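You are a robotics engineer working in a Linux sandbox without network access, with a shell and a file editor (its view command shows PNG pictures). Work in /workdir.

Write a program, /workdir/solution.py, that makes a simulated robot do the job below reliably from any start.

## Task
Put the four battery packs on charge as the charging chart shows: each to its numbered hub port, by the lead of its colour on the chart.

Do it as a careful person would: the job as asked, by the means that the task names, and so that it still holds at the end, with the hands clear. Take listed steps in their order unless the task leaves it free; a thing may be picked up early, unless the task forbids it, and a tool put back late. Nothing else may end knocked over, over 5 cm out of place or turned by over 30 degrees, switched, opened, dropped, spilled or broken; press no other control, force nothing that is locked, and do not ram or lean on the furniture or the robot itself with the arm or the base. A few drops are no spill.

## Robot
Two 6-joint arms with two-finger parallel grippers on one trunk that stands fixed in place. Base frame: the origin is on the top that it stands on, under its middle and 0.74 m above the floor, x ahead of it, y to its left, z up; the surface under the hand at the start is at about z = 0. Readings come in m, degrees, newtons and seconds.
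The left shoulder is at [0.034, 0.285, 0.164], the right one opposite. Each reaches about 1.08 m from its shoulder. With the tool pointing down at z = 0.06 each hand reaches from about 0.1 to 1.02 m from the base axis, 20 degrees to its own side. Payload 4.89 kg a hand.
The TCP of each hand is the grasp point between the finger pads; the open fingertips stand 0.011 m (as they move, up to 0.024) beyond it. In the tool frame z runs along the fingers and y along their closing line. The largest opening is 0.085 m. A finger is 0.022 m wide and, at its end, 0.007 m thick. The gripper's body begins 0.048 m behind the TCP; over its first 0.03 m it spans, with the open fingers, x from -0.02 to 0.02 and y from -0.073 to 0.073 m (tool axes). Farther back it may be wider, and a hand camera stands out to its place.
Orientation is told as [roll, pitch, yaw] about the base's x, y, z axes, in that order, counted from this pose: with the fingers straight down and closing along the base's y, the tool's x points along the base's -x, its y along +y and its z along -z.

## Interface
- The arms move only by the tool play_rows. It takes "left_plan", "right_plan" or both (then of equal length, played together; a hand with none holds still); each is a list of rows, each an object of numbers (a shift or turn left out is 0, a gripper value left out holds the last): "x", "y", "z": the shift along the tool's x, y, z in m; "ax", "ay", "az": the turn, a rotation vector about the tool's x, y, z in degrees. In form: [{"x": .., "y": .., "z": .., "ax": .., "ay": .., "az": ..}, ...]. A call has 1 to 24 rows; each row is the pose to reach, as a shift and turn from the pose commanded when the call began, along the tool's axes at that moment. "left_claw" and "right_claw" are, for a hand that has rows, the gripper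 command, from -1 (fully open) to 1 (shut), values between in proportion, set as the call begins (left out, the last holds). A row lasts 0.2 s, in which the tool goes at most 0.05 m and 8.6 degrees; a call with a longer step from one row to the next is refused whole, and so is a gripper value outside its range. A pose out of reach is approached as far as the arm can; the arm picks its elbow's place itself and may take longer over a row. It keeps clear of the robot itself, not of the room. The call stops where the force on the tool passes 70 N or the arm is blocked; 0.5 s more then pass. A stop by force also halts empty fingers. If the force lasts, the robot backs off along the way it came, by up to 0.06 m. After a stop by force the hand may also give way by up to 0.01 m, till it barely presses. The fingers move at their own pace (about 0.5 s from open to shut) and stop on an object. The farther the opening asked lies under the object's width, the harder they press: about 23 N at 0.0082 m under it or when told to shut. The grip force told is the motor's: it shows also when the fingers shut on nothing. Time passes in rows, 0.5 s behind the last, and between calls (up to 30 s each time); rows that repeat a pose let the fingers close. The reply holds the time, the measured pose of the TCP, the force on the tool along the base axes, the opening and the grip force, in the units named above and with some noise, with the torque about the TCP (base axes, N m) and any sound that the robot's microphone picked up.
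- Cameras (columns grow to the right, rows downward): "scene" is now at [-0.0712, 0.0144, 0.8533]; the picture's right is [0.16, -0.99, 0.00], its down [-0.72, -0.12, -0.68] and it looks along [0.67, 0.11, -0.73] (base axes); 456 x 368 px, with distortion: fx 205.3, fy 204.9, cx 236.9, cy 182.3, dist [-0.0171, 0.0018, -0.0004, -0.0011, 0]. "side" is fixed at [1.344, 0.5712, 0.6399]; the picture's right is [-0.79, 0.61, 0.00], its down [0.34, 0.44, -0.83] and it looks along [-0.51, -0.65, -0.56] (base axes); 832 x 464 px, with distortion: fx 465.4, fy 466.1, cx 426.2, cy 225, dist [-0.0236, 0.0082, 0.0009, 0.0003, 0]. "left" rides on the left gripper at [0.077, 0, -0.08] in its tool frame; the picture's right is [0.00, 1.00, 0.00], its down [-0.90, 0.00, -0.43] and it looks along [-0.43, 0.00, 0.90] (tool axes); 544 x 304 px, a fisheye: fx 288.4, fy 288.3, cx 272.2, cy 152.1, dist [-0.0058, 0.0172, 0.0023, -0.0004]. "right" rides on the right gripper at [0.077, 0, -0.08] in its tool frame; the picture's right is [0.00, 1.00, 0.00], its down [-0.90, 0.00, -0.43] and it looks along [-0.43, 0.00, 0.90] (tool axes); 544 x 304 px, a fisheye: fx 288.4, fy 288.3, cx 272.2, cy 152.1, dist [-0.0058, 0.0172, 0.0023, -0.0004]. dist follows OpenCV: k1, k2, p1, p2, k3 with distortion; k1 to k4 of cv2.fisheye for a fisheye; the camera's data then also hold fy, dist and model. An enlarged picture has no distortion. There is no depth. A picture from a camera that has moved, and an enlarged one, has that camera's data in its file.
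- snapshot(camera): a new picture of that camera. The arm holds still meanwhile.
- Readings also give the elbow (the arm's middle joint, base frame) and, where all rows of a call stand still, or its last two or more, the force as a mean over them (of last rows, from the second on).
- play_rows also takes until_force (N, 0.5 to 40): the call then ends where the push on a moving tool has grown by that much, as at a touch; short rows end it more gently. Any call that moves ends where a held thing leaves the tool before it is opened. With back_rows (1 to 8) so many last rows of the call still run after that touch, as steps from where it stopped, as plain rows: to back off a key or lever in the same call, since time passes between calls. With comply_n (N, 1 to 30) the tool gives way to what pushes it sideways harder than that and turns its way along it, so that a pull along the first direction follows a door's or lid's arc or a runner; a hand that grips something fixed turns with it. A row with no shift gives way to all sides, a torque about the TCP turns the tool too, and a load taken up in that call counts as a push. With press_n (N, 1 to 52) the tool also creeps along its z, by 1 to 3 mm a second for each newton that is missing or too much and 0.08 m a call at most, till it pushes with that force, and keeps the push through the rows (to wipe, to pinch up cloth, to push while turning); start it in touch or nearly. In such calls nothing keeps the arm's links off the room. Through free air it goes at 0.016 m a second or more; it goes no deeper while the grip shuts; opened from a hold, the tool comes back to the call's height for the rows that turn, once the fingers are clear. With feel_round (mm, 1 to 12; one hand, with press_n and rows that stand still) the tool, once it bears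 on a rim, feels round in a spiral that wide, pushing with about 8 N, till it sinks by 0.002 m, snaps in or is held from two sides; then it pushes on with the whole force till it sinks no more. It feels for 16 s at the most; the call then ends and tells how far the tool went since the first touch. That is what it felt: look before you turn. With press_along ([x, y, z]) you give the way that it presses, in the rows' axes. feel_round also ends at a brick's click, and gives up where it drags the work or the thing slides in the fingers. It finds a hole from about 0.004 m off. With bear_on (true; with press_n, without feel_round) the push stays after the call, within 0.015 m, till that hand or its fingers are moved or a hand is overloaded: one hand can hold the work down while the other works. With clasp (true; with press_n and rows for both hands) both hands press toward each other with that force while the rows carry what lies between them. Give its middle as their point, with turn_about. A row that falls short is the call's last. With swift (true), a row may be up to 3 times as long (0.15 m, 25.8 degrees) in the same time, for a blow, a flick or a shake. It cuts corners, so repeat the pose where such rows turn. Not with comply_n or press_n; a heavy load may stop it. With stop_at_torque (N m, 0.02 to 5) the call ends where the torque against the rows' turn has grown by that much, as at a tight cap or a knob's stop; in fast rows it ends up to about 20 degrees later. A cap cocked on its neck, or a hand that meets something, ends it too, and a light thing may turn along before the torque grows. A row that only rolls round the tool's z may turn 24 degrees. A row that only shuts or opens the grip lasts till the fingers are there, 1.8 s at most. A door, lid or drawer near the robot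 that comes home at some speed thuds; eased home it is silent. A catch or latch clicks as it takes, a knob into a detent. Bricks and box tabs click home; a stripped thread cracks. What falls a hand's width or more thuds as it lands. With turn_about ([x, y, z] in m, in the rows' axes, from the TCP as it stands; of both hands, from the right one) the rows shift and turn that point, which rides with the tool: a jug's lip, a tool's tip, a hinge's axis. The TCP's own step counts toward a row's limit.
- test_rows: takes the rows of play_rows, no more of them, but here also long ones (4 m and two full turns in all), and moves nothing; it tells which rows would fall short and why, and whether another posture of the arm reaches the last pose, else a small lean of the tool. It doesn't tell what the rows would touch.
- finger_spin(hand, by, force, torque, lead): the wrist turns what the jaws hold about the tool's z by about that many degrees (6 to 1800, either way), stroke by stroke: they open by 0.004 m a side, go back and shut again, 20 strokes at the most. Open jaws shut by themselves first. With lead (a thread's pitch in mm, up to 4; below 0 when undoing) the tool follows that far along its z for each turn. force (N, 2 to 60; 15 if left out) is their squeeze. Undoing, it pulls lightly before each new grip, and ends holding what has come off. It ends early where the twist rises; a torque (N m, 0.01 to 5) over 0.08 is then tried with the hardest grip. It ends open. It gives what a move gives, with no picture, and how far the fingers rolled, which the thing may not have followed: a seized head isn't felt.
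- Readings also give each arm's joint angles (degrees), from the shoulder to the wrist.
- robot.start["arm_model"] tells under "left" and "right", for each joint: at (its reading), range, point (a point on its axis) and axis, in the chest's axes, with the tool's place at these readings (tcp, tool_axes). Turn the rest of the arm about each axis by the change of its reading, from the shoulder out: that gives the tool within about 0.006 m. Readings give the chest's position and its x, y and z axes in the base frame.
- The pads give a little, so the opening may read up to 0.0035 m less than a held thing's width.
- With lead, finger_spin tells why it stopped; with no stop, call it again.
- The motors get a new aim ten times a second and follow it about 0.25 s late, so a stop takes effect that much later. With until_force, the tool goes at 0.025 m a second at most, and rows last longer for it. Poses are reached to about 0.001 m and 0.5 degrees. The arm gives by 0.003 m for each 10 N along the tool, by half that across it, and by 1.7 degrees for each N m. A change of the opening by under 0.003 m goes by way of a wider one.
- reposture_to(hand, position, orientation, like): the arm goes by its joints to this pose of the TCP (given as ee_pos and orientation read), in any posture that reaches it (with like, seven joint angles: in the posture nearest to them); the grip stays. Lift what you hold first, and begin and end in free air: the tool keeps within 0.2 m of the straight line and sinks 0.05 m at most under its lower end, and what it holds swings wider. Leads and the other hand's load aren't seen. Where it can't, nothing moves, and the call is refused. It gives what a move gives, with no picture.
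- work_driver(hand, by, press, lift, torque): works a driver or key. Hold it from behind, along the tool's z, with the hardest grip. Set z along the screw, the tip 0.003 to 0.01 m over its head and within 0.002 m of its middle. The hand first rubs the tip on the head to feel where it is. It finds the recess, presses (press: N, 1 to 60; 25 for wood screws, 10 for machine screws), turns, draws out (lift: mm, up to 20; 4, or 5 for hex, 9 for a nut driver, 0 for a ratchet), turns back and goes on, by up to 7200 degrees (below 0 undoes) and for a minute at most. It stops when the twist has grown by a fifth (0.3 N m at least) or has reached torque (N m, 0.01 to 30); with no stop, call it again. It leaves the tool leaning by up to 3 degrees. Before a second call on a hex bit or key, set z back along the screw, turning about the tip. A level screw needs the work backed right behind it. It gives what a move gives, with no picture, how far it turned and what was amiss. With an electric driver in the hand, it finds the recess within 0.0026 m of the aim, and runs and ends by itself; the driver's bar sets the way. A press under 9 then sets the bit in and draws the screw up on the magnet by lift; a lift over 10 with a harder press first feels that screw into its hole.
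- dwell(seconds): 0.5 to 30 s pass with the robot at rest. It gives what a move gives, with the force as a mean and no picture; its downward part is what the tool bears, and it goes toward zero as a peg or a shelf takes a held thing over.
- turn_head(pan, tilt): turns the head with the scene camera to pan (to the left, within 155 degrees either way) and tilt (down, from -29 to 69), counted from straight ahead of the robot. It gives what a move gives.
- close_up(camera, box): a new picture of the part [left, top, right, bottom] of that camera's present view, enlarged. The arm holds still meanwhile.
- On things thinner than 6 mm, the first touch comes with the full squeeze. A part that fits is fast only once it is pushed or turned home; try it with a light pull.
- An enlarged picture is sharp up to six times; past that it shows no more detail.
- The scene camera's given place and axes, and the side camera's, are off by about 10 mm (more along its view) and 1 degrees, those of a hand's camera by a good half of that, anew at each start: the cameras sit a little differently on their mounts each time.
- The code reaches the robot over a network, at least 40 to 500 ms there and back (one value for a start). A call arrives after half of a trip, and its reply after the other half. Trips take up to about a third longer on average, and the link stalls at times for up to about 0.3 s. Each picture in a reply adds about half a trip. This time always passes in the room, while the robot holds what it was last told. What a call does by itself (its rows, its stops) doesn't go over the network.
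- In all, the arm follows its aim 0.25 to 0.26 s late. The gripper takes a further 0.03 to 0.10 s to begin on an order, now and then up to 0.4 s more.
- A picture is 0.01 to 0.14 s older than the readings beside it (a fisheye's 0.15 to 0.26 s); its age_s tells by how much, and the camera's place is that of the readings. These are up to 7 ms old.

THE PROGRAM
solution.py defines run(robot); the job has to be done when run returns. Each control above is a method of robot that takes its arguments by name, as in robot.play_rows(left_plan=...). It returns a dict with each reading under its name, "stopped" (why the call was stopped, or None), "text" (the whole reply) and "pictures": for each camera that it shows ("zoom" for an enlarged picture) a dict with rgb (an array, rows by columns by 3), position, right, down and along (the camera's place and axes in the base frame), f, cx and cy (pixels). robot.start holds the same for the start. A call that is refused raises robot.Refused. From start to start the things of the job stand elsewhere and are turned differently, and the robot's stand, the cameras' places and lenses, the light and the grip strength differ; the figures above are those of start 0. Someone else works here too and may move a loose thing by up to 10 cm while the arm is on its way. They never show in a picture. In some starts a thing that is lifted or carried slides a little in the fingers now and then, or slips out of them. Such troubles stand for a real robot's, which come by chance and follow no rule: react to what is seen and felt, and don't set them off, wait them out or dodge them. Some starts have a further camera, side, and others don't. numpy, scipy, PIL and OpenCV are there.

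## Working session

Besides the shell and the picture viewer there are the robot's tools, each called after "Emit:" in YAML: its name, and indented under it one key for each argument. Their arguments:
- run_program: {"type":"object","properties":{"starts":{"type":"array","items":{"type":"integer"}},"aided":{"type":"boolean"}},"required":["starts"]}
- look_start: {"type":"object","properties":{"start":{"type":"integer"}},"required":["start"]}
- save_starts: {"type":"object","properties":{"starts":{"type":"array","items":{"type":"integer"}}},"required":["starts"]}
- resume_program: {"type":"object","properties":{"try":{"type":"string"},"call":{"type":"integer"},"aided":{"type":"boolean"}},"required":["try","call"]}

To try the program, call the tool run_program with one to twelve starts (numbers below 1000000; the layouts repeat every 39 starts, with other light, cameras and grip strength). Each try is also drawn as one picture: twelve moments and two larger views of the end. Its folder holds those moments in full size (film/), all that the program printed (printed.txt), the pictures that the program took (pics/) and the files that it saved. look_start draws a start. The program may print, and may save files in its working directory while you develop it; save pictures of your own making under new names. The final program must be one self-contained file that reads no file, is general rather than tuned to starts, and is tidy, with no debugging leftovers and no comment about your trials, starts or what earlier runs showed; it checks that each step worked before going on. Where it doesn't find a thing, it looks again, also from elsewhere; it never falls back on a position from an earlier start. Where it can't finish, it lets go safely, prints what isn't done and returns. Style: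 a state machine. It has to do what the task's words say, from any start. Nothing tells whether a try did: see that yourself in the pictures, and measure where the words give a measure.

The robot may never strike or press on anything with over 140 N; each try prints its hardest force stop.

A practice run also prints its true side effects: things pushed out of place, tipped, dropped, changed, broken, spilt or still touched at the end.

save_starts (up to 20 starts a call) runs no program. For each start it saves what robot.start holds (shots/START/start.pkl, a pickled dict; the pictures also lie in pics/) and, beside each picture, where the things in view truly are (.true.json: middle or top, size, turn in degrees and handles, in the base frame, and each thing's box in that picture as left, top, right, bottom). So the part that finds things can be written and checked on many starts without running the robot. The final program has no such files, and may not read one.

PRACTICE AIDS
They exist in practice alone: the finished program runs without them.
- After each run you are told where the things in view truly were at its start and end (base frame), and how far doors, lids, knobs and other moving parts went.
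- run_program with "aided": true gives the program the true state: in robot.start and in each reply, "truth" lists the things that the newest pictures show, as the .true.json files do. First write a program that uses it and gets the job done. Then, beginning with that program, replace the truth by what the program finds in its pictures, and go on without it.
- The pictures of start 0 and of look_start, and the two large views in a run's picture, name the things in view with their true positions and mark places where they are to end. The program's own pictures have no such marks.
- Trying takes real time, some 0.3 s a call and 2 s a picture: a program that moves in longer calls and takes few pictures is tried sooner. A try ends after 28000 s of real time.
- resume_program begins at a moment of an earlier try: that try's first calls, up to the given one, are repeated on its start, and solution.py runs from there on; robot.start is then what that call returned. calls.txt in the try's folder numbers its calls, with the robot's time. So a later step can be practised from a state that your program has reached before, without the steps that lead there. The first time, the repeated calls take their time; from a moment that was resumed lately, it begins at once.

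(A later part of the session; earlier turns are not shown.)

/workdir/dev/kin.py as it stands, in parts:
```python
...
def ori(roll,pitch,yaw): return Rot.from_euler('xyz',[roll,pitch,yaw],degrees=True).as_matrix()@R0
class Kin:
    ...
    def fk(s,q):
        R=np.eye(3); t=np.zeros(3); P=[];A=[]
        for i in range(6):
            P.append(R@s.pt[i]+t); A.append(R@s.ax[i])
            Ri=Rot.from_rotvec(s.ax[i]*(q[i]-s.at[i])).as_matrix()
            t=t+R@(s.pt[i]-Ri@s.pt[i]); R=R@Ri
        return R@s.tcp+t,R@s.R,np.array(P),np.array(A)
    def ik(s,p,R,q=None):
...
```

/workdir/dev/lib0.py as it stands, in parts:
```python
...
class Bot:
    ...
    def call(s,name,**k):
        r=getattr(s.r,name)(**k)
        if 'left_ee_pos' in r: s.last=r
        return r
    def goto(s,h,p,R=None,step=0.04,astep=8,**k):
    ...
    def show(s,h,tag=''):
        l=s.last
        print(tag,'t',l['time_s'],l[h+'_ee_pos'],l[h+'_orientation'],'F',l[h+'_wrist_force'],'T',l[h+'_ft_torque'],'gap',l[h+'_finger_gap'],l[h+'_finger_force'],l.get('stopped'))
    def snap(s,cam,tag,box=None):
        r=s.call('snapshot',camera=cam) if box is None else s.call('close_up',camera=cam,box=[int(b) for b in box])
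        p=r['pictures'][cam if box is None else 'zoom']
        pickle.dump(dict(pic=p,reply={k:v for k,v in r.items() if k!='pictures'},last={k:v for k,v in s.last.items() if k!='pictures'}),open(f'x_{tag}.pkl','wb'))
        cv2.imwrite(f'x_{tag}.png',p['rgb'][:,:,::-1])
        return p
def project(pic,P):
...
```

View /workdir/tmp/a.png

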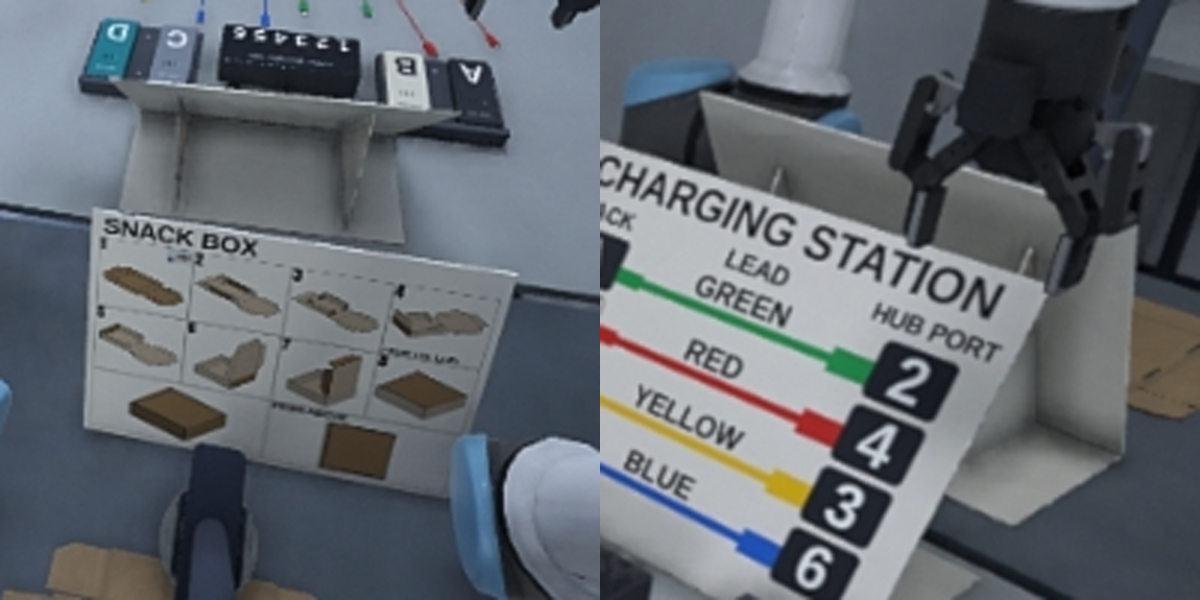

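```bash
cd /workdir; cat > tmp/t.py <<'E'
import pickle,cv2,numpy as np,sys
sys.path.insert(0,'dev')
from kin import *
np.set_printoptions(precision=3,suppress=True,linewidth=200)
d=pickle.load(open(f'shots/0/start.pkl','rb'))
def ray(p,u):
    K=np.array([[p['f'],0,p['cx']],[0,p['fy'],p['cy']],[0,0,1]])
    x=cv2.undistortPoints(np.array([[u]],float),K,np.array(p['dist']))[0,0]
    v=x[0]*p['right']+x[1]*p['down']+p['along']; return p['position'],v/np.linalg.norm(v)
def tri(rs):
    A=sum(np.eye(3)-np.outer(v,v) for o,v in rs); b=sum((np.eye(3)-np.outer(v,v))@o for o,v in rs); return np.linalg.solve(A,b)
sc=lambda x,y: ray(d['pictures']['scene'],(180+x/3-.33,168+y/3-.33)); sd=lambda x,y: ray(d['pictures']['side'],(520+(x-600)/3-.33,40+y/3-.33))
print('leaflet TR',tri([sc(518,273),sd(702,93)]))
print('leaflet BL',tri([sc(86,428),sd(1124,455)]))
print('leaflet TL',tri([sc(93,209),sd(1137,215)]))
print('chart TL',tri([sc(117,80),sd(1046,284)]))
k=Kin(d['arm_model']['right'],np.array(d['chest position']))
for p,o in [((0.8326,-0.0682,0.2305),(0.2,0.8,164.7)),((0.8446,-0.0544,0.1262),(0,0.8,173.3)),((0.76,-0.03,0.035),(0,0,0)),((0.76,-0.1,0.035),(0,0,0)),((0.85,-0.075,0.01),(0,0,0)),((0.85,-0.075,0.01),(0,-15,0))]:
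    q0=k.at.copy(); q0[5]-=np.radians(o[2])*.9
    q,e=k.ik(np.array(p),ori(*o),q0); _,_,P,A=k.fk(q)
    S=P[1]; E=P[2]+A[2]*((S-P[2])@A[2])
    T=tri([sc(518,273),sd(702,93)]); u=(E-S)/np.linalg.norm(E-S); w=T-S
    print(np.degrees(q),S,E,'dist',np.linalg.norm(w-u*(w@u)),'along',w@u)
E
python3 tmp/t.py
```

```text
leaflet TR [ 0.222 -0.278  0.26 ]
leaflet BL [ 0.074  0.146 -0.003]
leaflet TL [0.226 0.148 0.262]
chart TL [0.403 0.166 0.259]
[  15.575   55.347   24.986   80.913   90.588 -149.126] [ 0.023 -0.287  0.164] [ 0.36  -0.193  0.406] dist 0.054932327511146725 along 0.2142223653579471
[  16.173   58.06    35.145   93.942   90.316 -157.129] [ 0.022 -0.288  0.164] [ 0.368 -0.187  0.389] dist 0.0517712384101811 along 0.2163076884587494
[ 19.501  50.912  62.363 113.274  90.005  19.501] [ 0.014 -0.29   0.164] [ 0.325 -0.18   0.432] dist 0.07815299190609946 along 0.21571685236172428
[ 14.546  46.649  70.468 117.114  90.006  14.546] [ 0.025 -0.287  0.164] [ 0.325 -0.209  0.456] dist 0.07509194698239341 along 0.20569533814560156
[ 14.653  62.079  44.364 106.442  90.005  14.653] [ 0.025 -0.287  0.164] [ 0.388 -0.192  0.363] dist 0.042019511853854274 along 0.21513465326389009
[ 15.799  55.711  62.373 132.538  94.047  15.286] [ 0.022 -0.287  0.164] [ 0.36  -0.192  0.404] dist 0.05489603470511199 along 0.2147209257528548
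```

```bash
cd /workdir; cat > tmp/t.py <<'E'
import pickle,cv2,numpy as np,sys
def proj(p,P):
    Q=P-p['position']; c=np.stack([Q@p['right'],Q@p['down'],Q@p['along']],-1)
    x=c[...,0]/c[...,2]; y=c[...,1]/c[...,2]; r2=x*x+y*y; k=p['dist']; g=1+k[0]*r2+k[1]*r2*r2
    return (x*g*p['f']+p['cx']).astype('f4'),(y*g*p['fy']+p['cy']).astype('f4')
ims=[]
X,Y=np.meshgrid(np.arange(0.48,0.08,-0.003),np.arange(0.42,-0.42,-0.003),indexing='ij')
for s in range(39):
    d=pickle.load(open(f'shots/{s}/start.pkl','rb')); p=d['pictures']['scene']
    im=cv2.remap(p['rgb'][:,:,::-1],*proj(p,np.stack([X,Y,X*0+0.262],-1)),cv2.INTER_LINEAR)
    im=np.ascontiguousarray(im)
    for y in (-0.28,0.15): cv2.circle(im,(int((0.42-y)/0.003),int((0.48-0.222)/0.003)),2,(0,0,255),-1)
    cv2.putText(im,str(s),(2,14),0,0.5,(0,255,255),1)
    ims.append(im)
ims.append(im*0)
cv2.imwrite('tmp/a.png',np.vstack([np.hstack(ims[i:i+5]) for i in range(0,40,5)]))
E
python3 tmp/t.py
```

```text
(no output)
```

View /workdir/tmp/a.png

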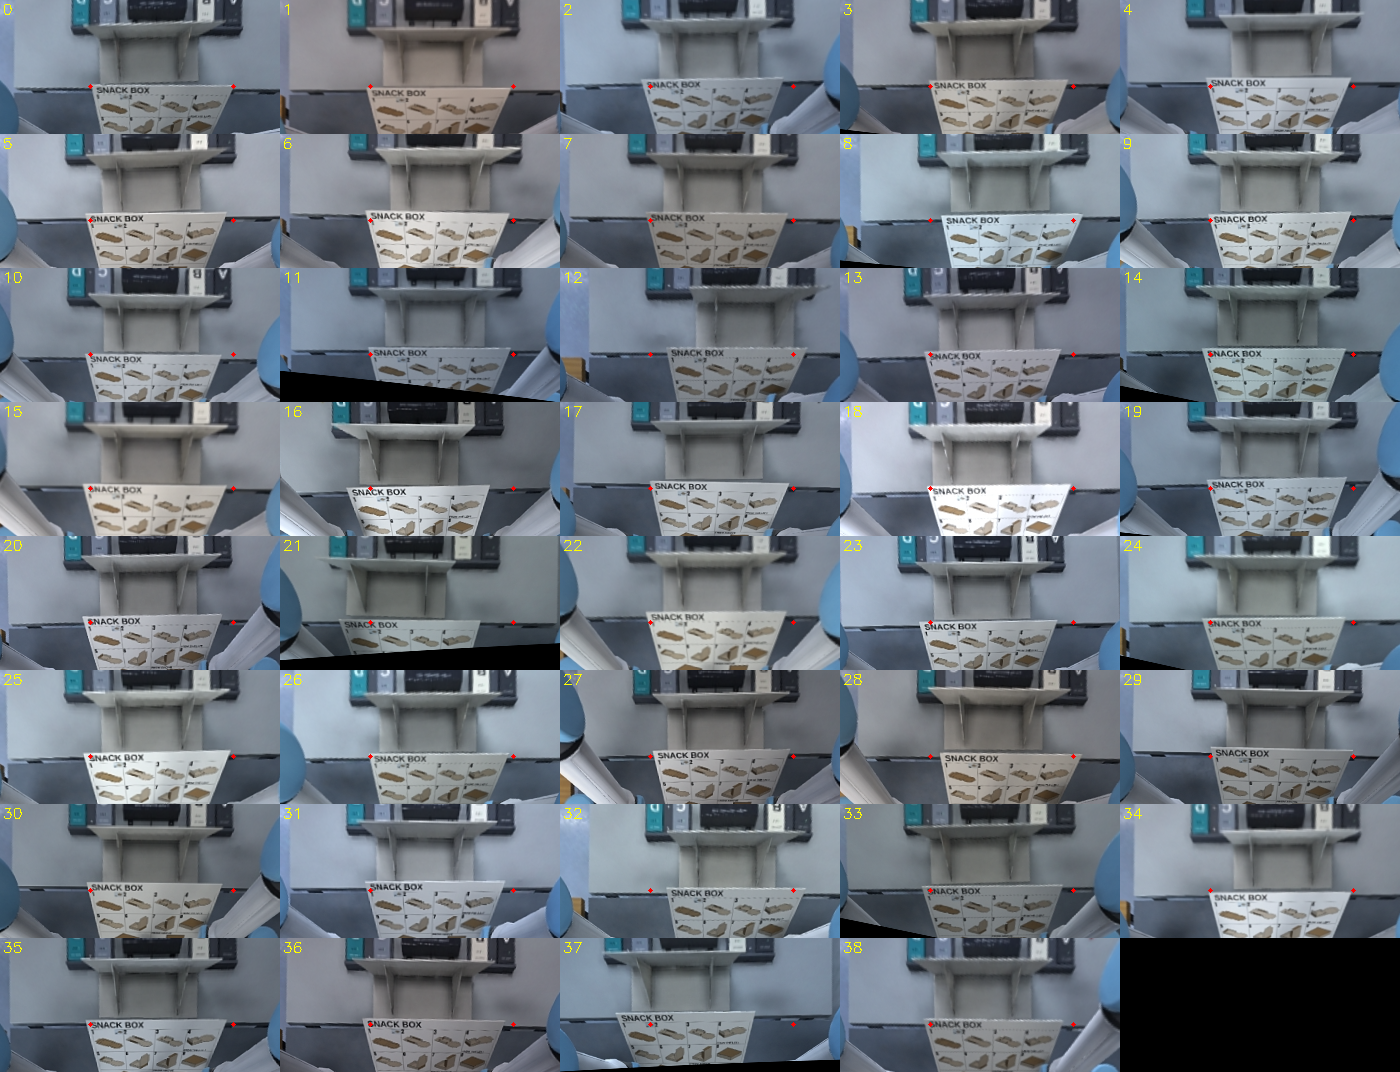

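```bash
cd /workdir; grep -n "joint angles" runs/003_start0/printed.txt | head -3; python3 - <<'E'
import pickle
for t in 'ab':
    d=pickle.load(open(f'runs/003_start0/x_{t}.pkl','rb')); print(d['last']['right_joint angles'], d['reply'].keys())
E
cat > tmp/t.py <<'E'
import pickle,cv2,numpy as np,sys,json,glob
sys.path.insert(0,'dev')
from kin import *
np.set_printoptions(precision=3,suppress=True,linewidth=200)
def things(s):
    th={}
    for f in glob.glob(f'shots/{s}/pics/*.true.json'):
        for t in json.load(open(f))['things']: th[(t['name'],tuple(t['centre']))]=t
    return list(th.values())
def segd(a,b,c,d):
    t=np.linspace(0,1,40)[:,None]; P=a+(b-a)*t; u=d-c; k=np.clip((P-c)@u/(u@u),0,1)[:,None]
    return np.linalg.norm(P-c-k*u,axis=1).min()
def clear(k,p,R,hy,cy):
    q,e=k.ik(np.array(p),R)
    if e>1e-3: return -1
    _,_,P,A=k.fk(q); S=P[1]; E=P[2]+A[2]*((S-P[2])@A[2])
    out=1
    for x,y in((0.235,hy),(0.41,cy)):
        c,d=np.array([x,y-.21,.262]),np.array([x,y+.21,.262])
        out=min(out,segd(S,E,c,d)-.05,segd(E,P[2],c,d)-.055,segd(P[2],P[3],c,d)-.04)
    return out
d=pickle.load(open(f'shots/0/start.pkl','rb'))
K={h:Kin(d['arm_model'][h],np.array(d['chest position'])) for h in('left','right')}
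def G(yaw,tilt): return Rot.from_euler('z',yaw,degrees=True).as_matrix()@ori(0,-tilt,0)
if __name__=='__main__':
  for hy in(-0.1,-0.05,0,0.05):
    for dy in(-.31,-.2,-.0525,-.0175,.0175,.0875,.2,.31):
        print('hub',hy,'port',dy,[[round(clear(K[h],(0.775,hy+dy,0.035),G(0,t),hy,hy)*1000) for t in(0,10,15)] for h in K])
  for s in range(39):
    T=things(s); ys=[t['centre'][1] for t in T if t['name']=='battery pack']
    hy=min((-0.1,-0.05,0,0.05),key=lambda h:sum(min(abs(y-h-o) for o in(-.31,-.2,.2,.31)) for y in ys))
    cy=([t['centre'][1] for t in T if 'chart' in t['name']]+[hy])[0]
    o=[]
    for t in T:
        if 'plug' in t['name']:
            yaw=t['yaw']-90; p=np.array(t['centre'])+[.008*np.cos(np.radians(yaw)),.008*np.sin(np.radians(yaw)),0.006]
            c=[max(clear(K[h],p,G(yaw,tl),hy,cy) for h in K) for tl in(10,20,30)]
            if c[0]<0.008: o.append((t['name'][0]+t['name'][6],t['centre'][:2],[round(x*1000) for x in c]))
    print(s,hy,o)
E
python3 tmp/t.py
```

```text
9:left_joint angles: [11.0, 1.4, 0.0, 92.4, 93.8, 90.0, 11.0]
17:right_joint angles: [7.0, 31.0, 0.0, 56.9, 87.7, 89.8, -83.0]
23:dict_keys(['stopped', 'text', 'time_s', 'left_ee_pos', 'left_orientation', 'left_wrist_force', 'left_ft_torque', 'left_finger_gap', 'left_finger_force', 'left_joint angles', 'left_elbow', 'right_ee_pos', 'right_orientation', 'right_wrist_force', 'right_ft_torque', 'right_finger_gap', 'right_finger_force', 'right_joint angles', 'right_elbow', "right joints allow a turn about the tool's z of", 'chest position', 'chest axes', 'head pan, tilt', 'truth', 'pictures']) dict_keys([])
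[15.6, 55.4, 0.0, 24.9, 80.9, 90.6, -149.2] dict_keys(['stopped', 'text', 'taken', 'truth'])
[16.2, 58.1, 0.0, 35.2, 94.0, 90.3, -157.2] dict_keys(['stopped', 'text', 'taken', 'truth'])
hub -0.1 port -0.31 [[-1000, -1000, -1000], [4, 12, 14]]
hub -0.1 port -0.2 [[-1000, -1000, -1000], [15, 25, 27]]
hub -0.1 port -0.0525 [[-11, -2, 8], [21, 33, 37]]
hub -0.1 port -0.0175 [[6, 23, 31], [20, 33, 38]]
hub -0.1 port 0.0175 [[27, 43, 49], [18, 32, 37]]
hub -0.1 port 0.0875 [[62, 74, 78], [9, 27, 33]]
hub -0.1 port 0.2 [[99, 107, 110], [-29, 1, 11]]
hub -0.1 port 0.31 [[123, 128, 129], [-1000, -1000, -42]]
hub -0.05 port -0.31 [[-1000, -1000, -1000], [19, 26, 28]]
hub -0.05 port -0.2 [[-1000, -1000, -1000], [20, 31, 33]]
hub -0.05 port -0.0525 [[-24, 4, 14], [19, 33, 38]]
hub -0.05 port -0.0175 [[-2, 20, 28], [16, 32, 37]]
hub -0.05 port 0.0175 [[15, 33, 40], [12, 29, 35]]
hub -0.05 port 0.0875 [[41, 54, 59], [-3, 19, 26]]
hub -0.05 port 0.2 [[69, 77, 80], [-51, -23, -9]]
hub -0.05 port 0.31 [[86, 91, 93], [-1000, -1000, -1000]]
hub 0 port -0.31 [[-1000, -1000, -1000], [50, 56, 58]]
hub 0 port -0.2 [[-1000, -43, -45], [40, 50, 52]]
hub 0 port -0.0525 [[-8, 15, 23], [18, 34, 39]]
hub 0 port -0.0175 [[3, 22, 29], [11, 29, 35]]
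hub 0 port 0.0175 [[11, 29, 35], [3, 22, 29]]
hub 0 port 0.0875 [[25, 39, 43], [-22, 6, 15]]
hub 0 port 0.2 [[40, 49, 52], [-1000, -43, -45]]
hub 0 port 0.31 [[50, 56, 58], [-1000, -1000, -1000]]
hub 0.05 port -0.31 [[-1000, -1000, -1000], [86, 91, 93]]
hub 0.05 port -0.2 [[-51, -23, -9], [69, 77, 80]]
hub 0.05 port -0.0525 [[6, 25, 31], [30, 45, 50]]
hub 0.05 port -0.0175 [[12, 29, 35], [15, 33, 40]]
hub 0.05 port 0.0175 [[16, 31, 37], [-2, 20, 28]]
hub 0.05 port 0.0875 [[20, 34, 38], [-41, -15, -2]]
hub 0.05 port 0.2 [[20, 30, 33], [-1000, -1000, -1000]]
hub 0.05 port 0.31 [[19, 26, 28], [-1000, -1000, -1000]]
0 -0.05 [('lg', [0.853, -0.075], [-20, -7, -3]), ('sg', [0.864, -0.199], [-16, -8, -6])]
1 -0.05 [('lg', [0.835, -0.042], [-14, -1, 3]), ('sg', [0.862, -0.163], [-17, -8, -6]), ('lr', [0.835, -0.304], [1, 6, 5]), ('sr', [0.859, -0.426], [5, 9, 11]), ('lb', [0.844, 0.018], [7, 11, 11])]
2 -0.05 [('lg', [0.876, -0.064], [-41, -14, -8]), ('sg', [0.824, -0.176], [1, 9, 11]), ('lr', [0.829, -0.265], [1, 6, 6]), ('lb', [0.858, 0.037], [7, 5, 2])]
3 -0.05 [('lg', [0.872, -0.114], [-30, -20, -15]), ('sg', [0.813, -0.22], [6, 12, 14])]
4 -0.05 [('lg', [0.813, -0.096], [2, 9, 8]), ('sg', [0.855, -0.214], [-12, -5, -4]), ('lr', [0.865, -0.263], [-14, -8, -7]), ('sr', [0.823, -0.379], [6, 9, 7]), ('lb', [0.905, -0.095], [-46, -37, -33])]
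5 -0.05 [('lg', [0.833, -0.048], [-12, 0, 6]), ('sg', [0.813, -0.17], [6, 14, 15]), ('lr', [0.914, -0.243], [-36, -27, -24]), ('sr', [0.9, -0.366], [-11, -8, -7])]
6 -0.05 [('lr', [0.859, -0.305], [-7, -1, 0]), ('sr', [0.904, -0.421], [1, 6, 9])]
7 -0.05 [('lg', [0.838, -0.099], [-10, -1, 3]), ('lr', [0.826, -0.347], [6, 10, 11])]
8 -0.1 [('lg', [0.872, -0.108], [-27, -15, 3]), ('sg', [0.871, -0.232], [-20, -11, -9]), ('lr', [0.921, -0.296], [-44, -34, -30]), ('sr', [0.911, -0.42], [-45, -37, -35]), ('lb', [0.876, -0.172], [-24, -13, 26]), ('sb', [0.884, -0.048], [-29, 7, 28])]
9 -0.05 [('lr', [0.969, -0.292], [-19, -28, -37]), ('sr', [0.89, -0.388], [-9, -10, -13])]
10 -0.05 [('lr', [0.883, -0.307], [-15, -10, -9]), ('sr', [0.873, -0.431], [3, 5, 6]), ('lb', [0.821, -0.078], [-1, 8, 11])]
11 -0.05 [('lg', [0.825, -0.139], [1, 9, 11]), ('sg', [0.813, -0.263], [7, 12, 11]), ('lr', [0.864, -0.342], [-6, -1, -1])]
12 -0.1 [('lg', [0.858, -0.126], [-17, 11, -3]), ('sg', [0.878, -0.249], [-23, -15, -14]), ('sr', [0.786, -0.427], [-2, 0, -3])]
13 -0.05 [('lg', [0.847, -0.05], [-20, -8, -5]), ('sg', [0.902, -0.16], [-41, -28, -24]), ('lr', [0.811, -0.258], [8, 13, 12])]
14 -0.05 [('lg', [0.841, -0.049], [-16, -4, 0]), ('sg', [0.873, -0.168], [-23, -13, -11]), ('lb', [0.818, -0.124], [3, 11, 14]), ('sb', [0.854, -0.004], [2, 13, 17])]
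15 -0.05 [('lg', [0.835, -0.124], [-6, 4, 7]), ('sg', [0.813, -0.246], [7, 12, 12]), ('lr', [0.849, -0.336], [-1, 4, 6]), ('sr', [0.902, -0.448], [6, 10, 15]), ('lb', [0.813, -0.032], [7, 20, 25])]
16 0 [('lg', [0.836, -0.021], [-17, -4, 1]), ('lb', [0.822, 0.048], [-2, 8, 11])]
17 -0.05 [('lg', [0.869, -0.075], [-31, -17, -12]), ('sg', [0.846, -0.197], [-8, 0, 2]), ('lr', [0.827, -0.321], [4, 8, 9]), ('sr', [0.885, -0.43], [4, 9, 14])]
18 -0.05 [('lg', [0.888, -0.039], [-43, -10, -7]), ('sg', [0.856, -0.162], [-15, -5, -2]), ('lb', [0.816, -0.068], [0, 10, 13])]
19 -0.05 [('lg', [0.877, -0.052], [-40, -20, -17]), ('sg', [0.878, -0.176], [-25, -14, -11]), ('lr', [0.858, -0.297], [-8, -3, -3]), ('sr', [0.835, -0.419], [7, 9, 9])]
20 -0.05 [('lr', [0.839, -0.33], [0, 5, 4])]
21 0.05 []
22 -0.05 [('lg', [0.859, -0.133], [-19, -8, -4]), ('sg', [0.819, -0.25], [4, 10, 10]), ('lb', [0.91, -0.018], [-37, 1, -42])]
23 -0.05 [('lg', [0.824, -0.049], [-7, 2, 4]), ('sg', [0.893, -0.152], [-37, -25, -22]), ('sr', [0.848, -0.426], [8, 12, 16])]
24 -0.05 [('lg', [0.82, -0.12], [2, 9, 10]), ('sg', [0.861, -0.237], [-13, -6, -5]), ('lr', [0.959, -0.304], [-19, -31, -38]), ('sr', [0.89, -0.408], [-5, -6, -8]), ('lb', [0.882, 0.038], [5, -2, -7])]
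25 -0.05 [('lg', [0.849, -0.069], [-19, -9, -3]), ('lr', [0.833, -0.337], [3, 8, 9]), ('sr', [0.893, -0.445], [6, 11, 16]), ('lb', [0.847, -0.006], [1, 10, 14])]
26 -0.05 [('lg', [0.827, -0.109], [-3, 7, 10]), ('lr', [0.857, -0.323], [-5, 0, 1]), ('sr', [0.873, -0.446], [6, 10, 12])]
27 -0.05 [('lg', [0.864, -0.052], [-31, -16, -10]), ('sg', [0.888, -0.174], [-31, -19, -16]), ('lr', [0.855, -0.349], [-3, 2, 2])]
28 -0.1 [('lg', [0.835, -0.093], [-8, 5, 5]), ('sg', [0.86, -0.212], [-15, -8, -7]), ('lr', [0.838, -0.336], [-10, -4, -5]), ('sr', [0.828, -0.46], [-18, -14, -15])]
29 -0.05 [('lg', [0.851, -0.08], [-18, -6, -3]), ('sg', [0.888, -0.198], [-28, -19, -16]), ('lr', [0.818, -0.365], [7, 10, 8])]
30 -0.05 [('lg', [0.802, -0.059], [6, 13, 14]), ('sg', [0.866, -0.165], [-21, -12, -11]), ('lr', [0.912, -0.258], [-29, -21, -17]), ('sr', [0.958, -0.373], [-4, -4, -1])]
31 -0.05 [('lg', [0.875, -0.044], [-40, -18, -16]), ('sg', [0.88, -0.168], [-27, -16, -12]), ('lb', [0.859, -0.003], [-2, 3, 6])]
32 -0.1 [('lg', [0.816, -0.136], [2, 6, 4]), ('sg', [0.888, -0.238], [-31, -25, -25]), ('lr', [0.821, -0.383], [-10, -9, -12]), ('sr', [0.89, -0.486], [-34, -29, -24])]
33 -0.05 [('lg', [0.817, -0.07], [-2, 6, 6]), ('sg', [0.903, -0.155], [-43, -31, -27]), ('lr', [0.834, -0.29], [0, 5, 5]), ('sr', [0.833, -0.414], [8, 11, 11])]
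34 -0.05 [('lg', [0.829, -0.105], [-4, 5, 9]), ('lr', [0.868, -0.336], [-8, -4, -4])]
35 -0.05 [('lg', [0.81, -0.134], [7, 16, 17]), ('sg', [0.814, -0.254], [6, 11, 11]), ('lr', [0.878, -0.293], [-14, -7, -5]), ('sr', [0.881, -0.414], [2, 7, 11]), ('lb', [0.865, -0.071], [-29, -17, -14])]
36 -0.05 [('lg', [0.814, -0.048], [-1, 10, 12]), ('sg', [0.842, -0.169], [-7, 1, 2]), ('lr', [0.882, -0.312], [-16, -11, -11]), ('sr', [0.843, -0.429], [6, 8, 7])]
37 0.05 [('ly', [0.815, 0.305], [7, 11, 10]), ('lb', [0.832, 0.125], [-5, 1, 1]), ('sb', [0.874, 0.168], [-24, -14, -11])]
38 -0.05 [('lg', [0.82, -0.054], [-4, 7, 9]), ('sg', [0.857, -0.172], [-15, -6, -5]), ('lb', [0.899, -0.016], [-29, -44, -27])]
```

```bash
cd /workdir; python3 - <<'E'
import cv2,numpy as np
ims=[cv2.imread(f'runs/003_start0/film/{n}.png') for n in('00_0s','05_7s','11_10s')]
print(ims[0].shape)
h,w=ims[0].shape[:2]
c=[cv2.resize(i[int(h*.55):int(h*.95),int(w*.42):int(w*.9)],(460,310),interpolation=cv2.INTER_CUBIC) for i in ims]
cv2.imwrite('tmp/a.png',np.hstack(c))
E
```

```text
(400, 640, 3)
```

View /workdir/tmp/a.png

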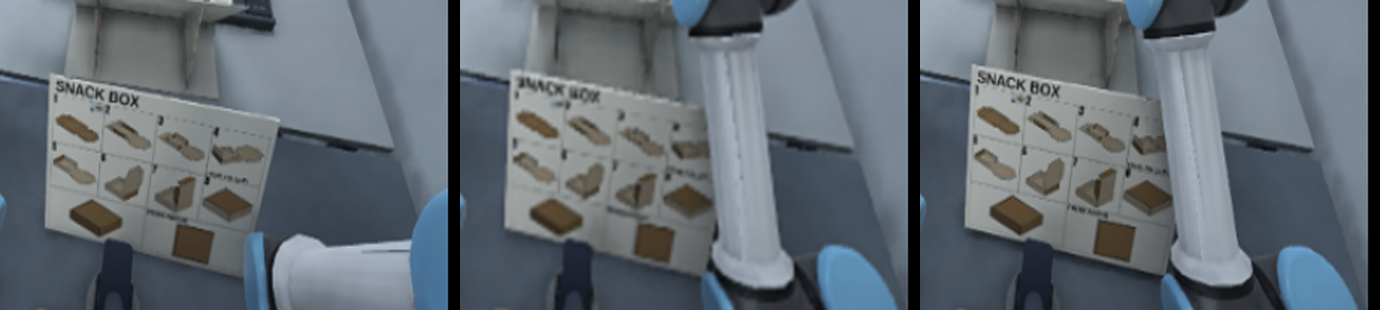

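```bash
cd /workdir; python3 - <<'E'
import re
s=open('dev/lib0.py').read()
s=s.replace("""        r=s.call('snapshot',camera=cam) if box is None""","""        if box is not None:
            w,h=box[2]-box[0],box[3]-box[1]; x=np.clip(box[0],0,544-w); y=np.clip(box[1],0,304-h); box=[x,y,x+w,y+h]
        r=s.call('snapshot',camera=cam) if box is None""")
s+='''
def G(yaw,tilt): return Rot.from_euler('z',yaw,degrees=True).as_matrix()@ori(0,-tilt,0)
'''
open('dev/lib0.py','w').write(s)
E
cat > dev/e1.py <<'E'
def run(robot):
    b=Bot(robot)
    b.goto('right',[0.68,-0.2,0.3],ori(0,0,90))
    b.goto('right',[0.66,-0.05,0.3],ori(0,0,178))
    b.snap('right','a')
    b.goto('right',[0.76,-0.05,0.09],ori(0,0,178))
    b.show('right')
    p=b.snap('right','b')
    u=project(p,[0.72,-0.05,0.03])[0]; print(u)
    z=b.snap('right','c',[u[0]-90,u[1]-50,u[0]+90,u[1]+50])
    print({k:(v if k!='rgb' else v.shape) for k,v in z.items()})
    b.goto('right',[0.76,-0.3,0.09],ori(0,0,172))
    p=b.snap('right','d')
    u=project(p,[0.73,-0.3,0.03])[0]; print(u)
    z=b.snap('right','e',[u[0]-130,u[1]-50,u[0]+130,u[1]+50])
    b.goto('left',[0.78,0.28,0.2],G(-38,10))
    b.goto('left',[0.80,0.267,0.05],G(-38,10))
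    p=b.snap('left','f')
    u=project(p,[0.835,0.24,0.005])[0]; print(u)
    z=b.snap('left','g',[u[0]-45,u[1]-45,u[0]+45,u[1]+45])
    print({k:(v if k!='rgb' else v.shape) for k,v in z.items()})
    b.goto('left',[0.877,0.364,0.05],G(-38,10))
    u=project(p,[0.835,0.24,0.005])[0]; print(u)
    z=b.snap('left','h',[u[0]-45,u[1]-45,u[0]+45,u[1]+45])
    b.show('left')
E
cat dev/lib0.py dev/e1.py > solution.py
```

```text
(no output)
```

Emit:
run_program:
  starts: [0]
  aided: true

```text
start 0: the program ran to its end; ended at 18 s after 15 calls; force stops 0; side effects: none; picture: runs/004_start0/film.png
truly, at the start (base frame, m): green lead middle [0.982, -0.126, 0.002]; large green plug middle [0.853, -0.075, 0.005], turned 95.0 degrees; small green plug middle [0.864, -0.199, 0.004], turned 95.0 degrees; red lead middle [0.914, -0.327, 0.002]; large red plug middle [0.777, -0.31, 0.005], turned 110.0 degrees; small red plug middle [0.82, -0.427, 0.004], turned 110.0 degrees; yellow lead middle [0.978, 0.205, 0.002]; large yellow plug middle [0.843, 0.233, 0.005], turned 52.0 degrees; small yellow plug middle [0.92, 0.33, 0.004], turned 52.0 degrees; blue lead middle [0.92, 0.066, 0.002]; large blue plug middle [0.801, -0.003, 0.005], turned 93.0 degrees; small blue plug middle [0.794, 0.12, 0.004], turned 93.0 degrees; battery pack middle [0.66, 0.15, 0.028], turned 90.0 degrees; charging chart middle [0.471, -0.021, 0.133], turned 92.0 degrees; battery pack middle [0.66, 0.26, 0.028], turned 90.0 degrees; battery pack middle [0.66, -0.25, 0.028], turned 90.0 degrees
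truly, at the end (base frame, m): green lead middle [0.982, -0.126, 0.002]; large green plug middle [0.853, -0.075, 0.005], turned 95.0 degrees; small green plug middle [0.864, -0.199, 0.004], turned 95.0 degrees; red lead middle [0.914, -0.327, 0.002]; large red plug middle [0.777, -0.31, 0.005], turned 110.0 degrees; small red plug middle [0.82, -0.427, 0.004], turned 110.0 degrees; yellow lead middle [0.978, 0.205, 0.002]; large yellow plug middle [0.843, 0.233, 0.005], turned 52.0 degrees; small yellow plug middle [0.92, 0.33, 0.004], turned 52.0 degrees; blue lead middle [0.92, 0.066, 0.002]; large blue plug middle [0.801, -0.003, 0.005], turned 93.0 degrees; small blue plug middle [0.794, 0.12, 0.004], turned 93.0 degrees; battery pack middle [0.66, -0.25, 0.028], turned 90.0 degrees; battery pack middle [0.66, -0.36, 0.028], turned 90.0 degrees; battery pack middle [0.66, 0.26, 0.028], turned 90.0 degrees; battery pack middle [0.66, 0.15, 0.028], turned 90.0 degrees
 t 8.4 [0.7622, -0.0484, 0.0887] [-0.1, -0.1, 177.9] F [0.2, -0.2, 1.0] T [0.02, 0.0, 0.03] gap 0.0852 0.0 None
[278.796  230.6005]
{'position': array([ 0.8394, -0.0507,  0.1677]), 'right': array([-0.0361, -0.9993, -0.0032]), 'down': array([-0.9032,  0.0312,  0.428 ]), 'along': array([-0.4276,  0.0184, -0.9038]), 'f': 784.0, 'cx': 253.0, 'cy': 39.6, 'age_s': 0.174, 'rgb': (544, 544, 3)}
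[280.8025 211.4166]
[276.967  220.3658]
{'position': array([0.7294, 0.3183, 0.1187]), 'right': array([0.6166, 0.7873, 0.0059]), 'down': array([ 0.6383, -0.5042,  0.5817]), 'along': array([ 0.4609, -0.3548, -0.8134]), 'f': 1610.6, 'cx': 248.8, 'cy': -128.3, 'age_s': 0.215, 'rgb': (544, 544, 3)}
[276.967  220.3658]
 t 17.8 [0.8795, 0.365, 0.0491] [-0.4, -10.2, -37.7] F [-0.2, -0.3, 0.7] T [0.02, -0.01, -0.01] gap 0.0851 0.0 None
```

```bash
cd /workdir; cat > dev/mont.py <<'E'
import cv2,numpy as np,sys
def mont(ims,cols,out='tmp/a.png'):
    ims=[cv2.imread(i) if isinstance(i,str) else i for i in ims]
    rows=[]
    for k in range(0,len(ims),cols):
        r=ims[k:k+cols]; h=max(i.shape[0] for i in r)
        rows.append(np.hstack([cv2.copyMakeBorder(i,0,h-i.shape[0]+2,0,2,0) for i in r]))
    w=max(r.shape[1] for r in rows)
    cv2.imwrite(out,np.vstack([cv2.copyMakeBorder(r,0,0,0,w-r.shape[1],0) for r in rows]))
if __name__=='__main__': mont(sys.argv[2:],int(sys.argv[1]))
E
R=runs/004_start0; python3 dev/mont.py 3 $R/x_a.png $R/x_b.png $R/x_f.png $R/x_c.png $R/x_e.png $R/x_g.png
```

```text
(no output)
```

View /workdir/tmp/a.png

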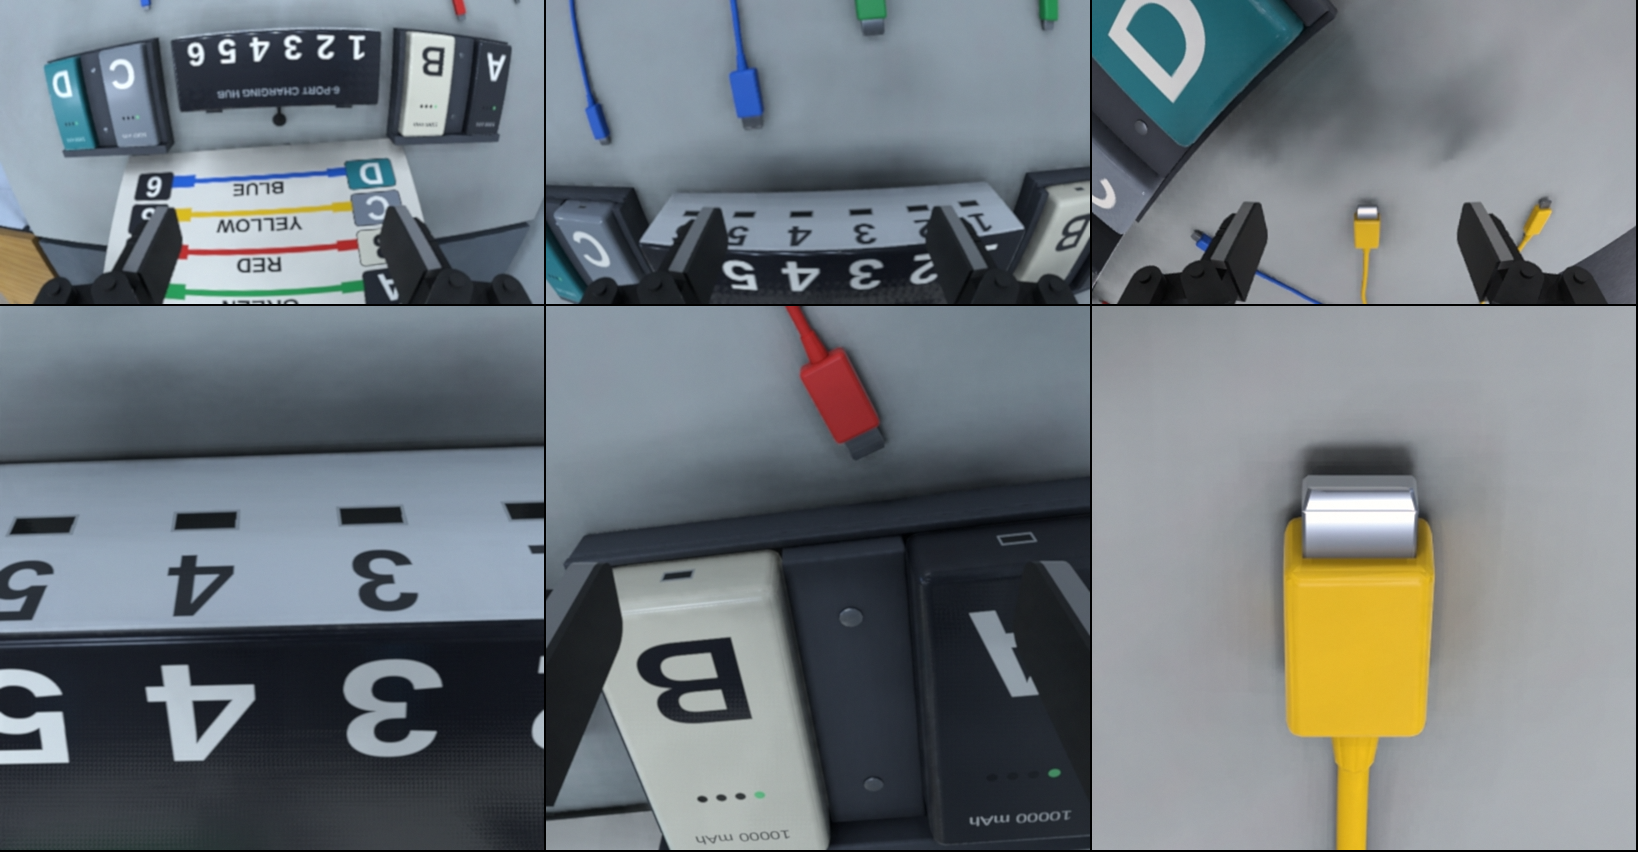

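```bash
cd /workdir; cat > dev/e1.py <<'E'
def run(robot):
    b=Bot(robot)
    hy=-0.05
    def view(h,p,R,tag,fix=False):
        b.goto(h,p,R); 
        if fix:
            b.show(h,tag); b.goto(h,p,R); b.show(h,tag); b.goto(h,p,R); b.show(h,tag)
        b.call('dwell',seconds=0.5)
        return b.snap(h,h+tag)
    b.goto('left',[0.62,0.4,0.36],G(0,0))
    for h,sg in(('right',-1),('left',1)):
        view(h,[0.62,hy+0.03*sg,0.36],G(0,-42),'0')
        view(h,[0.78,hy+0.15*sg,0.30],G(0,0),'1')
        view(h,[0.70,hy+0.05*sg,0.16],G(0,0),'2',True)
        view(h,[0.72,hy+0.12*sg,0.14],G(0,-20),'3')
        view(h,[0.70,hy+0.0*sg,0.15],G(-80*sg,0),'4')
        view(h,[0.68,hy+0.03*sg,0.15],G(-165*sg,0),'5')
        p=view(h,[0.73,hy,0.09],G(-170*sg,-8),'6',True)
        for k,dy in enumerate((-0.055,0.0,0.055)):
            u=project(p,[0.72,hy+dy,0.03])[0]; b.snap(h,h+'6z%d'%k,[u[0]-55,u[1]-55,u[0]+55,u[1]+55])
        for k,dy in enumerate((0.2,0.31)):
            p=view(h,[0.74,hy+dy*sg,0.07],G(-160*sg,-8),'7%d'%k)
            u=project(p,[0.73,hy+dy*sg,0.028])[0]; b.snap(h,h+'7z%d'%k,[u[0]-55,u[1]-55,u[0]+55,u[1]+55])
        view(h,[0.70,hy+0.25*sg,0.16],G(-80*sg,0),'8')
        view(h,[0.70,hy+0.25*sg,0.16],G(0,0),'9')
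        b.goto(h,[0.62,0.4*sg,0.36],G(0,0))
E
cat dev/lib0.py dev/e1.py > solution.py
```

```text
(no output)
```

Emit:
run_program:
  starts: [0]

```text
start 0: the program ran to its end; ended at 96 s after 87 calls; force stops 0; side effects: none; picture: runs/005_start0/film.png
truly, at the start (base frame, m): green lead middle [0.982, -0.126, 0.002]; large green plug middle [0.853, -0.075, 0.005], turned 95.0 degrees; small green plug middle [0.864, -0.199, 0.004], turned 95.0 degrees; red lead middle [0.914, -0.327, 0.002]; large red plug middle [0.777, -0.31, 0.005], turned 110.0 degrees; small red plug middle [0.82, -0.427, 0.004], turned 110.0 degrees; yellow lead middle [0.978, 0.205, 0.002]; large yellow plug middle [0.843, 0.233, 0.005], turned 52.0 degrees; small yellow plug middle [0.92, 0.33, 0.004], turned 52.0 degrees; blue lead middle [0.92, 0.066, 0.002]; large blue plug middle [0.801, -0.003, 0.005], turned 93.0 degrees; small blue plug middle [0.794, 0.12, 0.004], turned 93.0 degrees; battery pack middle [0.66, 0.15, 0.028], turned 90.0 degrees; charging chart middle [0.471, -0.021, 0.133], turned 92.0 degrees; battery pack middle [0.66, 0.26, 0.028], turned 90.0 degrees; battery pack middle [0.66, -0.25, 0.028], turned 90.0 degrees
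truly, at the end (base frame, m): green lead middle [0.982, -0.126, 0.002]; large green plug middle [0.853, -0.075, 0.005], turned 95.0 degrees; small green plug middle [0.864, -0.199, 0.004], turned 95.0 degrees; red lead middle [0.914, -0.327, 0.002]; large red plug middle [0.777, -0.31, 0.005], turned 110.0 degrees; small red plug middle [0.82, -0.427, 0.004], turned 110.0 degrees; yellow lead middle [0.978, 0.205, 0.002]; large yellow plug middle [0.843, 0.233, 0.005], turned 52.0 degrees; small yellow plug middle [0.92, 0.33, 0.004], turned 52.0 degrees; blue lead middle [0.92, 0.066, 0.002]; large blue plug middle [0.801, -0.003, 0.005], turned 93.0 degrees; small blue plug middle [0.794, 0.12, 0.004], turned 93.0 degrees; battery pack middle [0.66, -0.36, 0.028], turned 90.0 degrees; battery pack middle [0.66, -0.25, 0.028], turned 90.0 degrees; battery pack middle [0.66, 0.26, 0.028], turned 90.0 degrees; battery pack middle [0.66, 0.15, 0.028], turned 90.0 degrees
2 t 10.5 [0.6983, -0.097, 0.1602] [-0.1, 0.0, 0.1] F [-0.1, 0.0, -0.1] T [-0.03, -0.04, -0.02] gap 0.0852 0.2 None
2 t 11.5 [0.7, -0.1008, 0.1608] [0.0, 0.1, -0.4] F [-0.1, 0.2, 0.4] T [0.02, 0.0, 0.01] gap 0.0852 0.0 None
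2 t 12.4 [0.6998, -0.1005, 0.1602] [0.0, 0.1, 0.1] F [-0.3, 0.6, 0.6] T [0.02, 0.02, -0.02] gap 0.0852 0.0 None
6 t 26.8 [0.7294, -0.0524, 0.0911] [-0.2, 7.6, 169.9] F [-0.4, 0.0, 0.0] T [-0.02, -0.04, 0.04] gap 0.0852 0.0 None
6 t 27.7 [0.7295, -0.0496, 0.0887] [0.1, 8.3, 170.4] F [-0.5, 0.1, -0.3] T [-0.03, 0.0, 0.02] gap 0.0852 0.0 None
6 t 28.6 [0.7302, -0.0493, 0.0902] [0.1, 8.3, 169.9] F [0.6, 0.0, 0.0] T [-0.01, 0.01, 0.0] gap 0.0852 0.2 None
2 t 57.6 [0.6984, -0.0011, 0.1608] [0.1, 0.1, -0.1] F [-0.4, -0.4, -0.6] T [0.01, 0.03, -0.02] gap 0.0851 0.1 None
2 t 58.5 [0.7003, -0.0002, 0.1596] [0.0, 0.1, 0.4] F [-0.3, 0.1, 0.4] T [0.02, 0.03, -0.03] gap 0.0851 0.1 None
2 t 59.4 [0.7004, 0.0003, 0.1603] [0.0, -0.4, -0.1] F [-0.1, -1.2, 0.6] T [0.0, -0.04, -0.03] gap 0.0851 0.2 None
6 t 73.9 [0.7307, -0.0507, 0.0895] [0.3, 8.1, -169.7] F [-0.1, 0.1, -0.1] T [0.0, 0.08, -0.02] gap 0.0851 0.1 None
6 t 74.8 [0.7295, -0.0501, 0.0895] [-0.1, 8.2, -170.2] F [0.4, 0.2, 0.5] T [-0.03, -0.03, 0.01] gap 0.0851 0.1 None
6 t 75.7 [0.7309, -0.0486, 0.0912] [-0.2, 8.2, -170.2] F [0.1, -0.1, -0.1] T [0.01, 0.0, 0.02] gap 0.0851 0.0 None
```

```bash
cd /workdir; R=runs/005_start0; python3 - <<'E'
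import pickle
for t in ['right2','right6','right6z0','right6z1','right6z2','left2','left6','left6z2']:
    d=pickle.load(open(f'runs/005_start0/x_{t}.pkl','rb')); h=t[:5] if t[0]=='r' else 'left'
    print(t,d['last'][h+'_ee_pos'],d['last'][h+'_orientation'],d['pic']['position'],d['pic']['along'],d['last'][h+'_joint angles'])
E
python3 dev/mont.py 3 $R/x_right0.png $R/x_right1.png $R/x_right2.png $R/x_right3.png $R/x_right4.png $R/x_right5.png $R/x_right6.png $R/x_right70.png $R/x_right8.png
```

```text
right2 [0.6999, -0.1005, 0.1602] [0.0, 0.1, 0.1] [ 0.6234 -0.1     0.24  ] [ 0.4315  0.0019 -0.9021] [15.7, 32.7, 0.0, 75.1, 107.7, 90.0, 15.6]
right6 [0.7302, -0.0492, 0.0903] [0.0, 8.3, 169.9] [ 0.7939 -0.0598  0.1802] [-0.2881  0.0515 -0.9562] [20.2, 40.3, 0.0, 75.5, 123.0, 94.2, -149.9]
right6z0 [0.7302, -0.0492, 0.0903] [0.0, 8.3, 169.9] [ 0.7939 -0.0598  0.1802] [-0.2881  0.0515 -0.9562] [20.2, 40.3, 0.0, 75.5, 123.0, 94.2, -149.9]
right6z1 [0.7302, -0.0492, 0.0903] [0.0, 8.3, 169.9] [ 0.7939 -0.0598  0.1802] [-0.2881  0.0515 -0.9562] [20.2, 40.3, 0.0, 75.5, 123.0, 94.2, -149.9]
right6z2 [0.7302, -0.0492, 0.0903] [0.0, 8.3, 169.9] [ 0.7939 -0.0598  0.1802] [-0.2881  0.0515 -0.9562] [20.2, 40.3, 0.0, 75.5, 123.0, 94.2, -149.9]
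left2 [0.7004, 0.0008, 0.1601] [0.0, -0.4, -0.1] [6.242e-01 1.000e-04 2.394e-01] [ 0.4384  0.001  -0.8988] [23.2, 39.6, 0.0, 63.7, 103.6, 90.2, 23.1]
left6 [0.7309, -0.0487, 0.0911] [-0.2, 8.2, -170.2] [ 0.796  -0.0389  0.181 ] [-0.291  -0.0474 -0.9555] [27.0, 47.7, 0.0, 61.7, 115.9, 95.0, -143.5]
left6z2 [0.7309, -0.0487, 0.0911] [-0.2, 8.2, -170.2] [ 0.796  -0.0389  0.181 ] [-0.291  -0.0474 -0.9555] [27.0, 47.7, 0.0, 61.7, 115.9, 95.0, -143.5]
```

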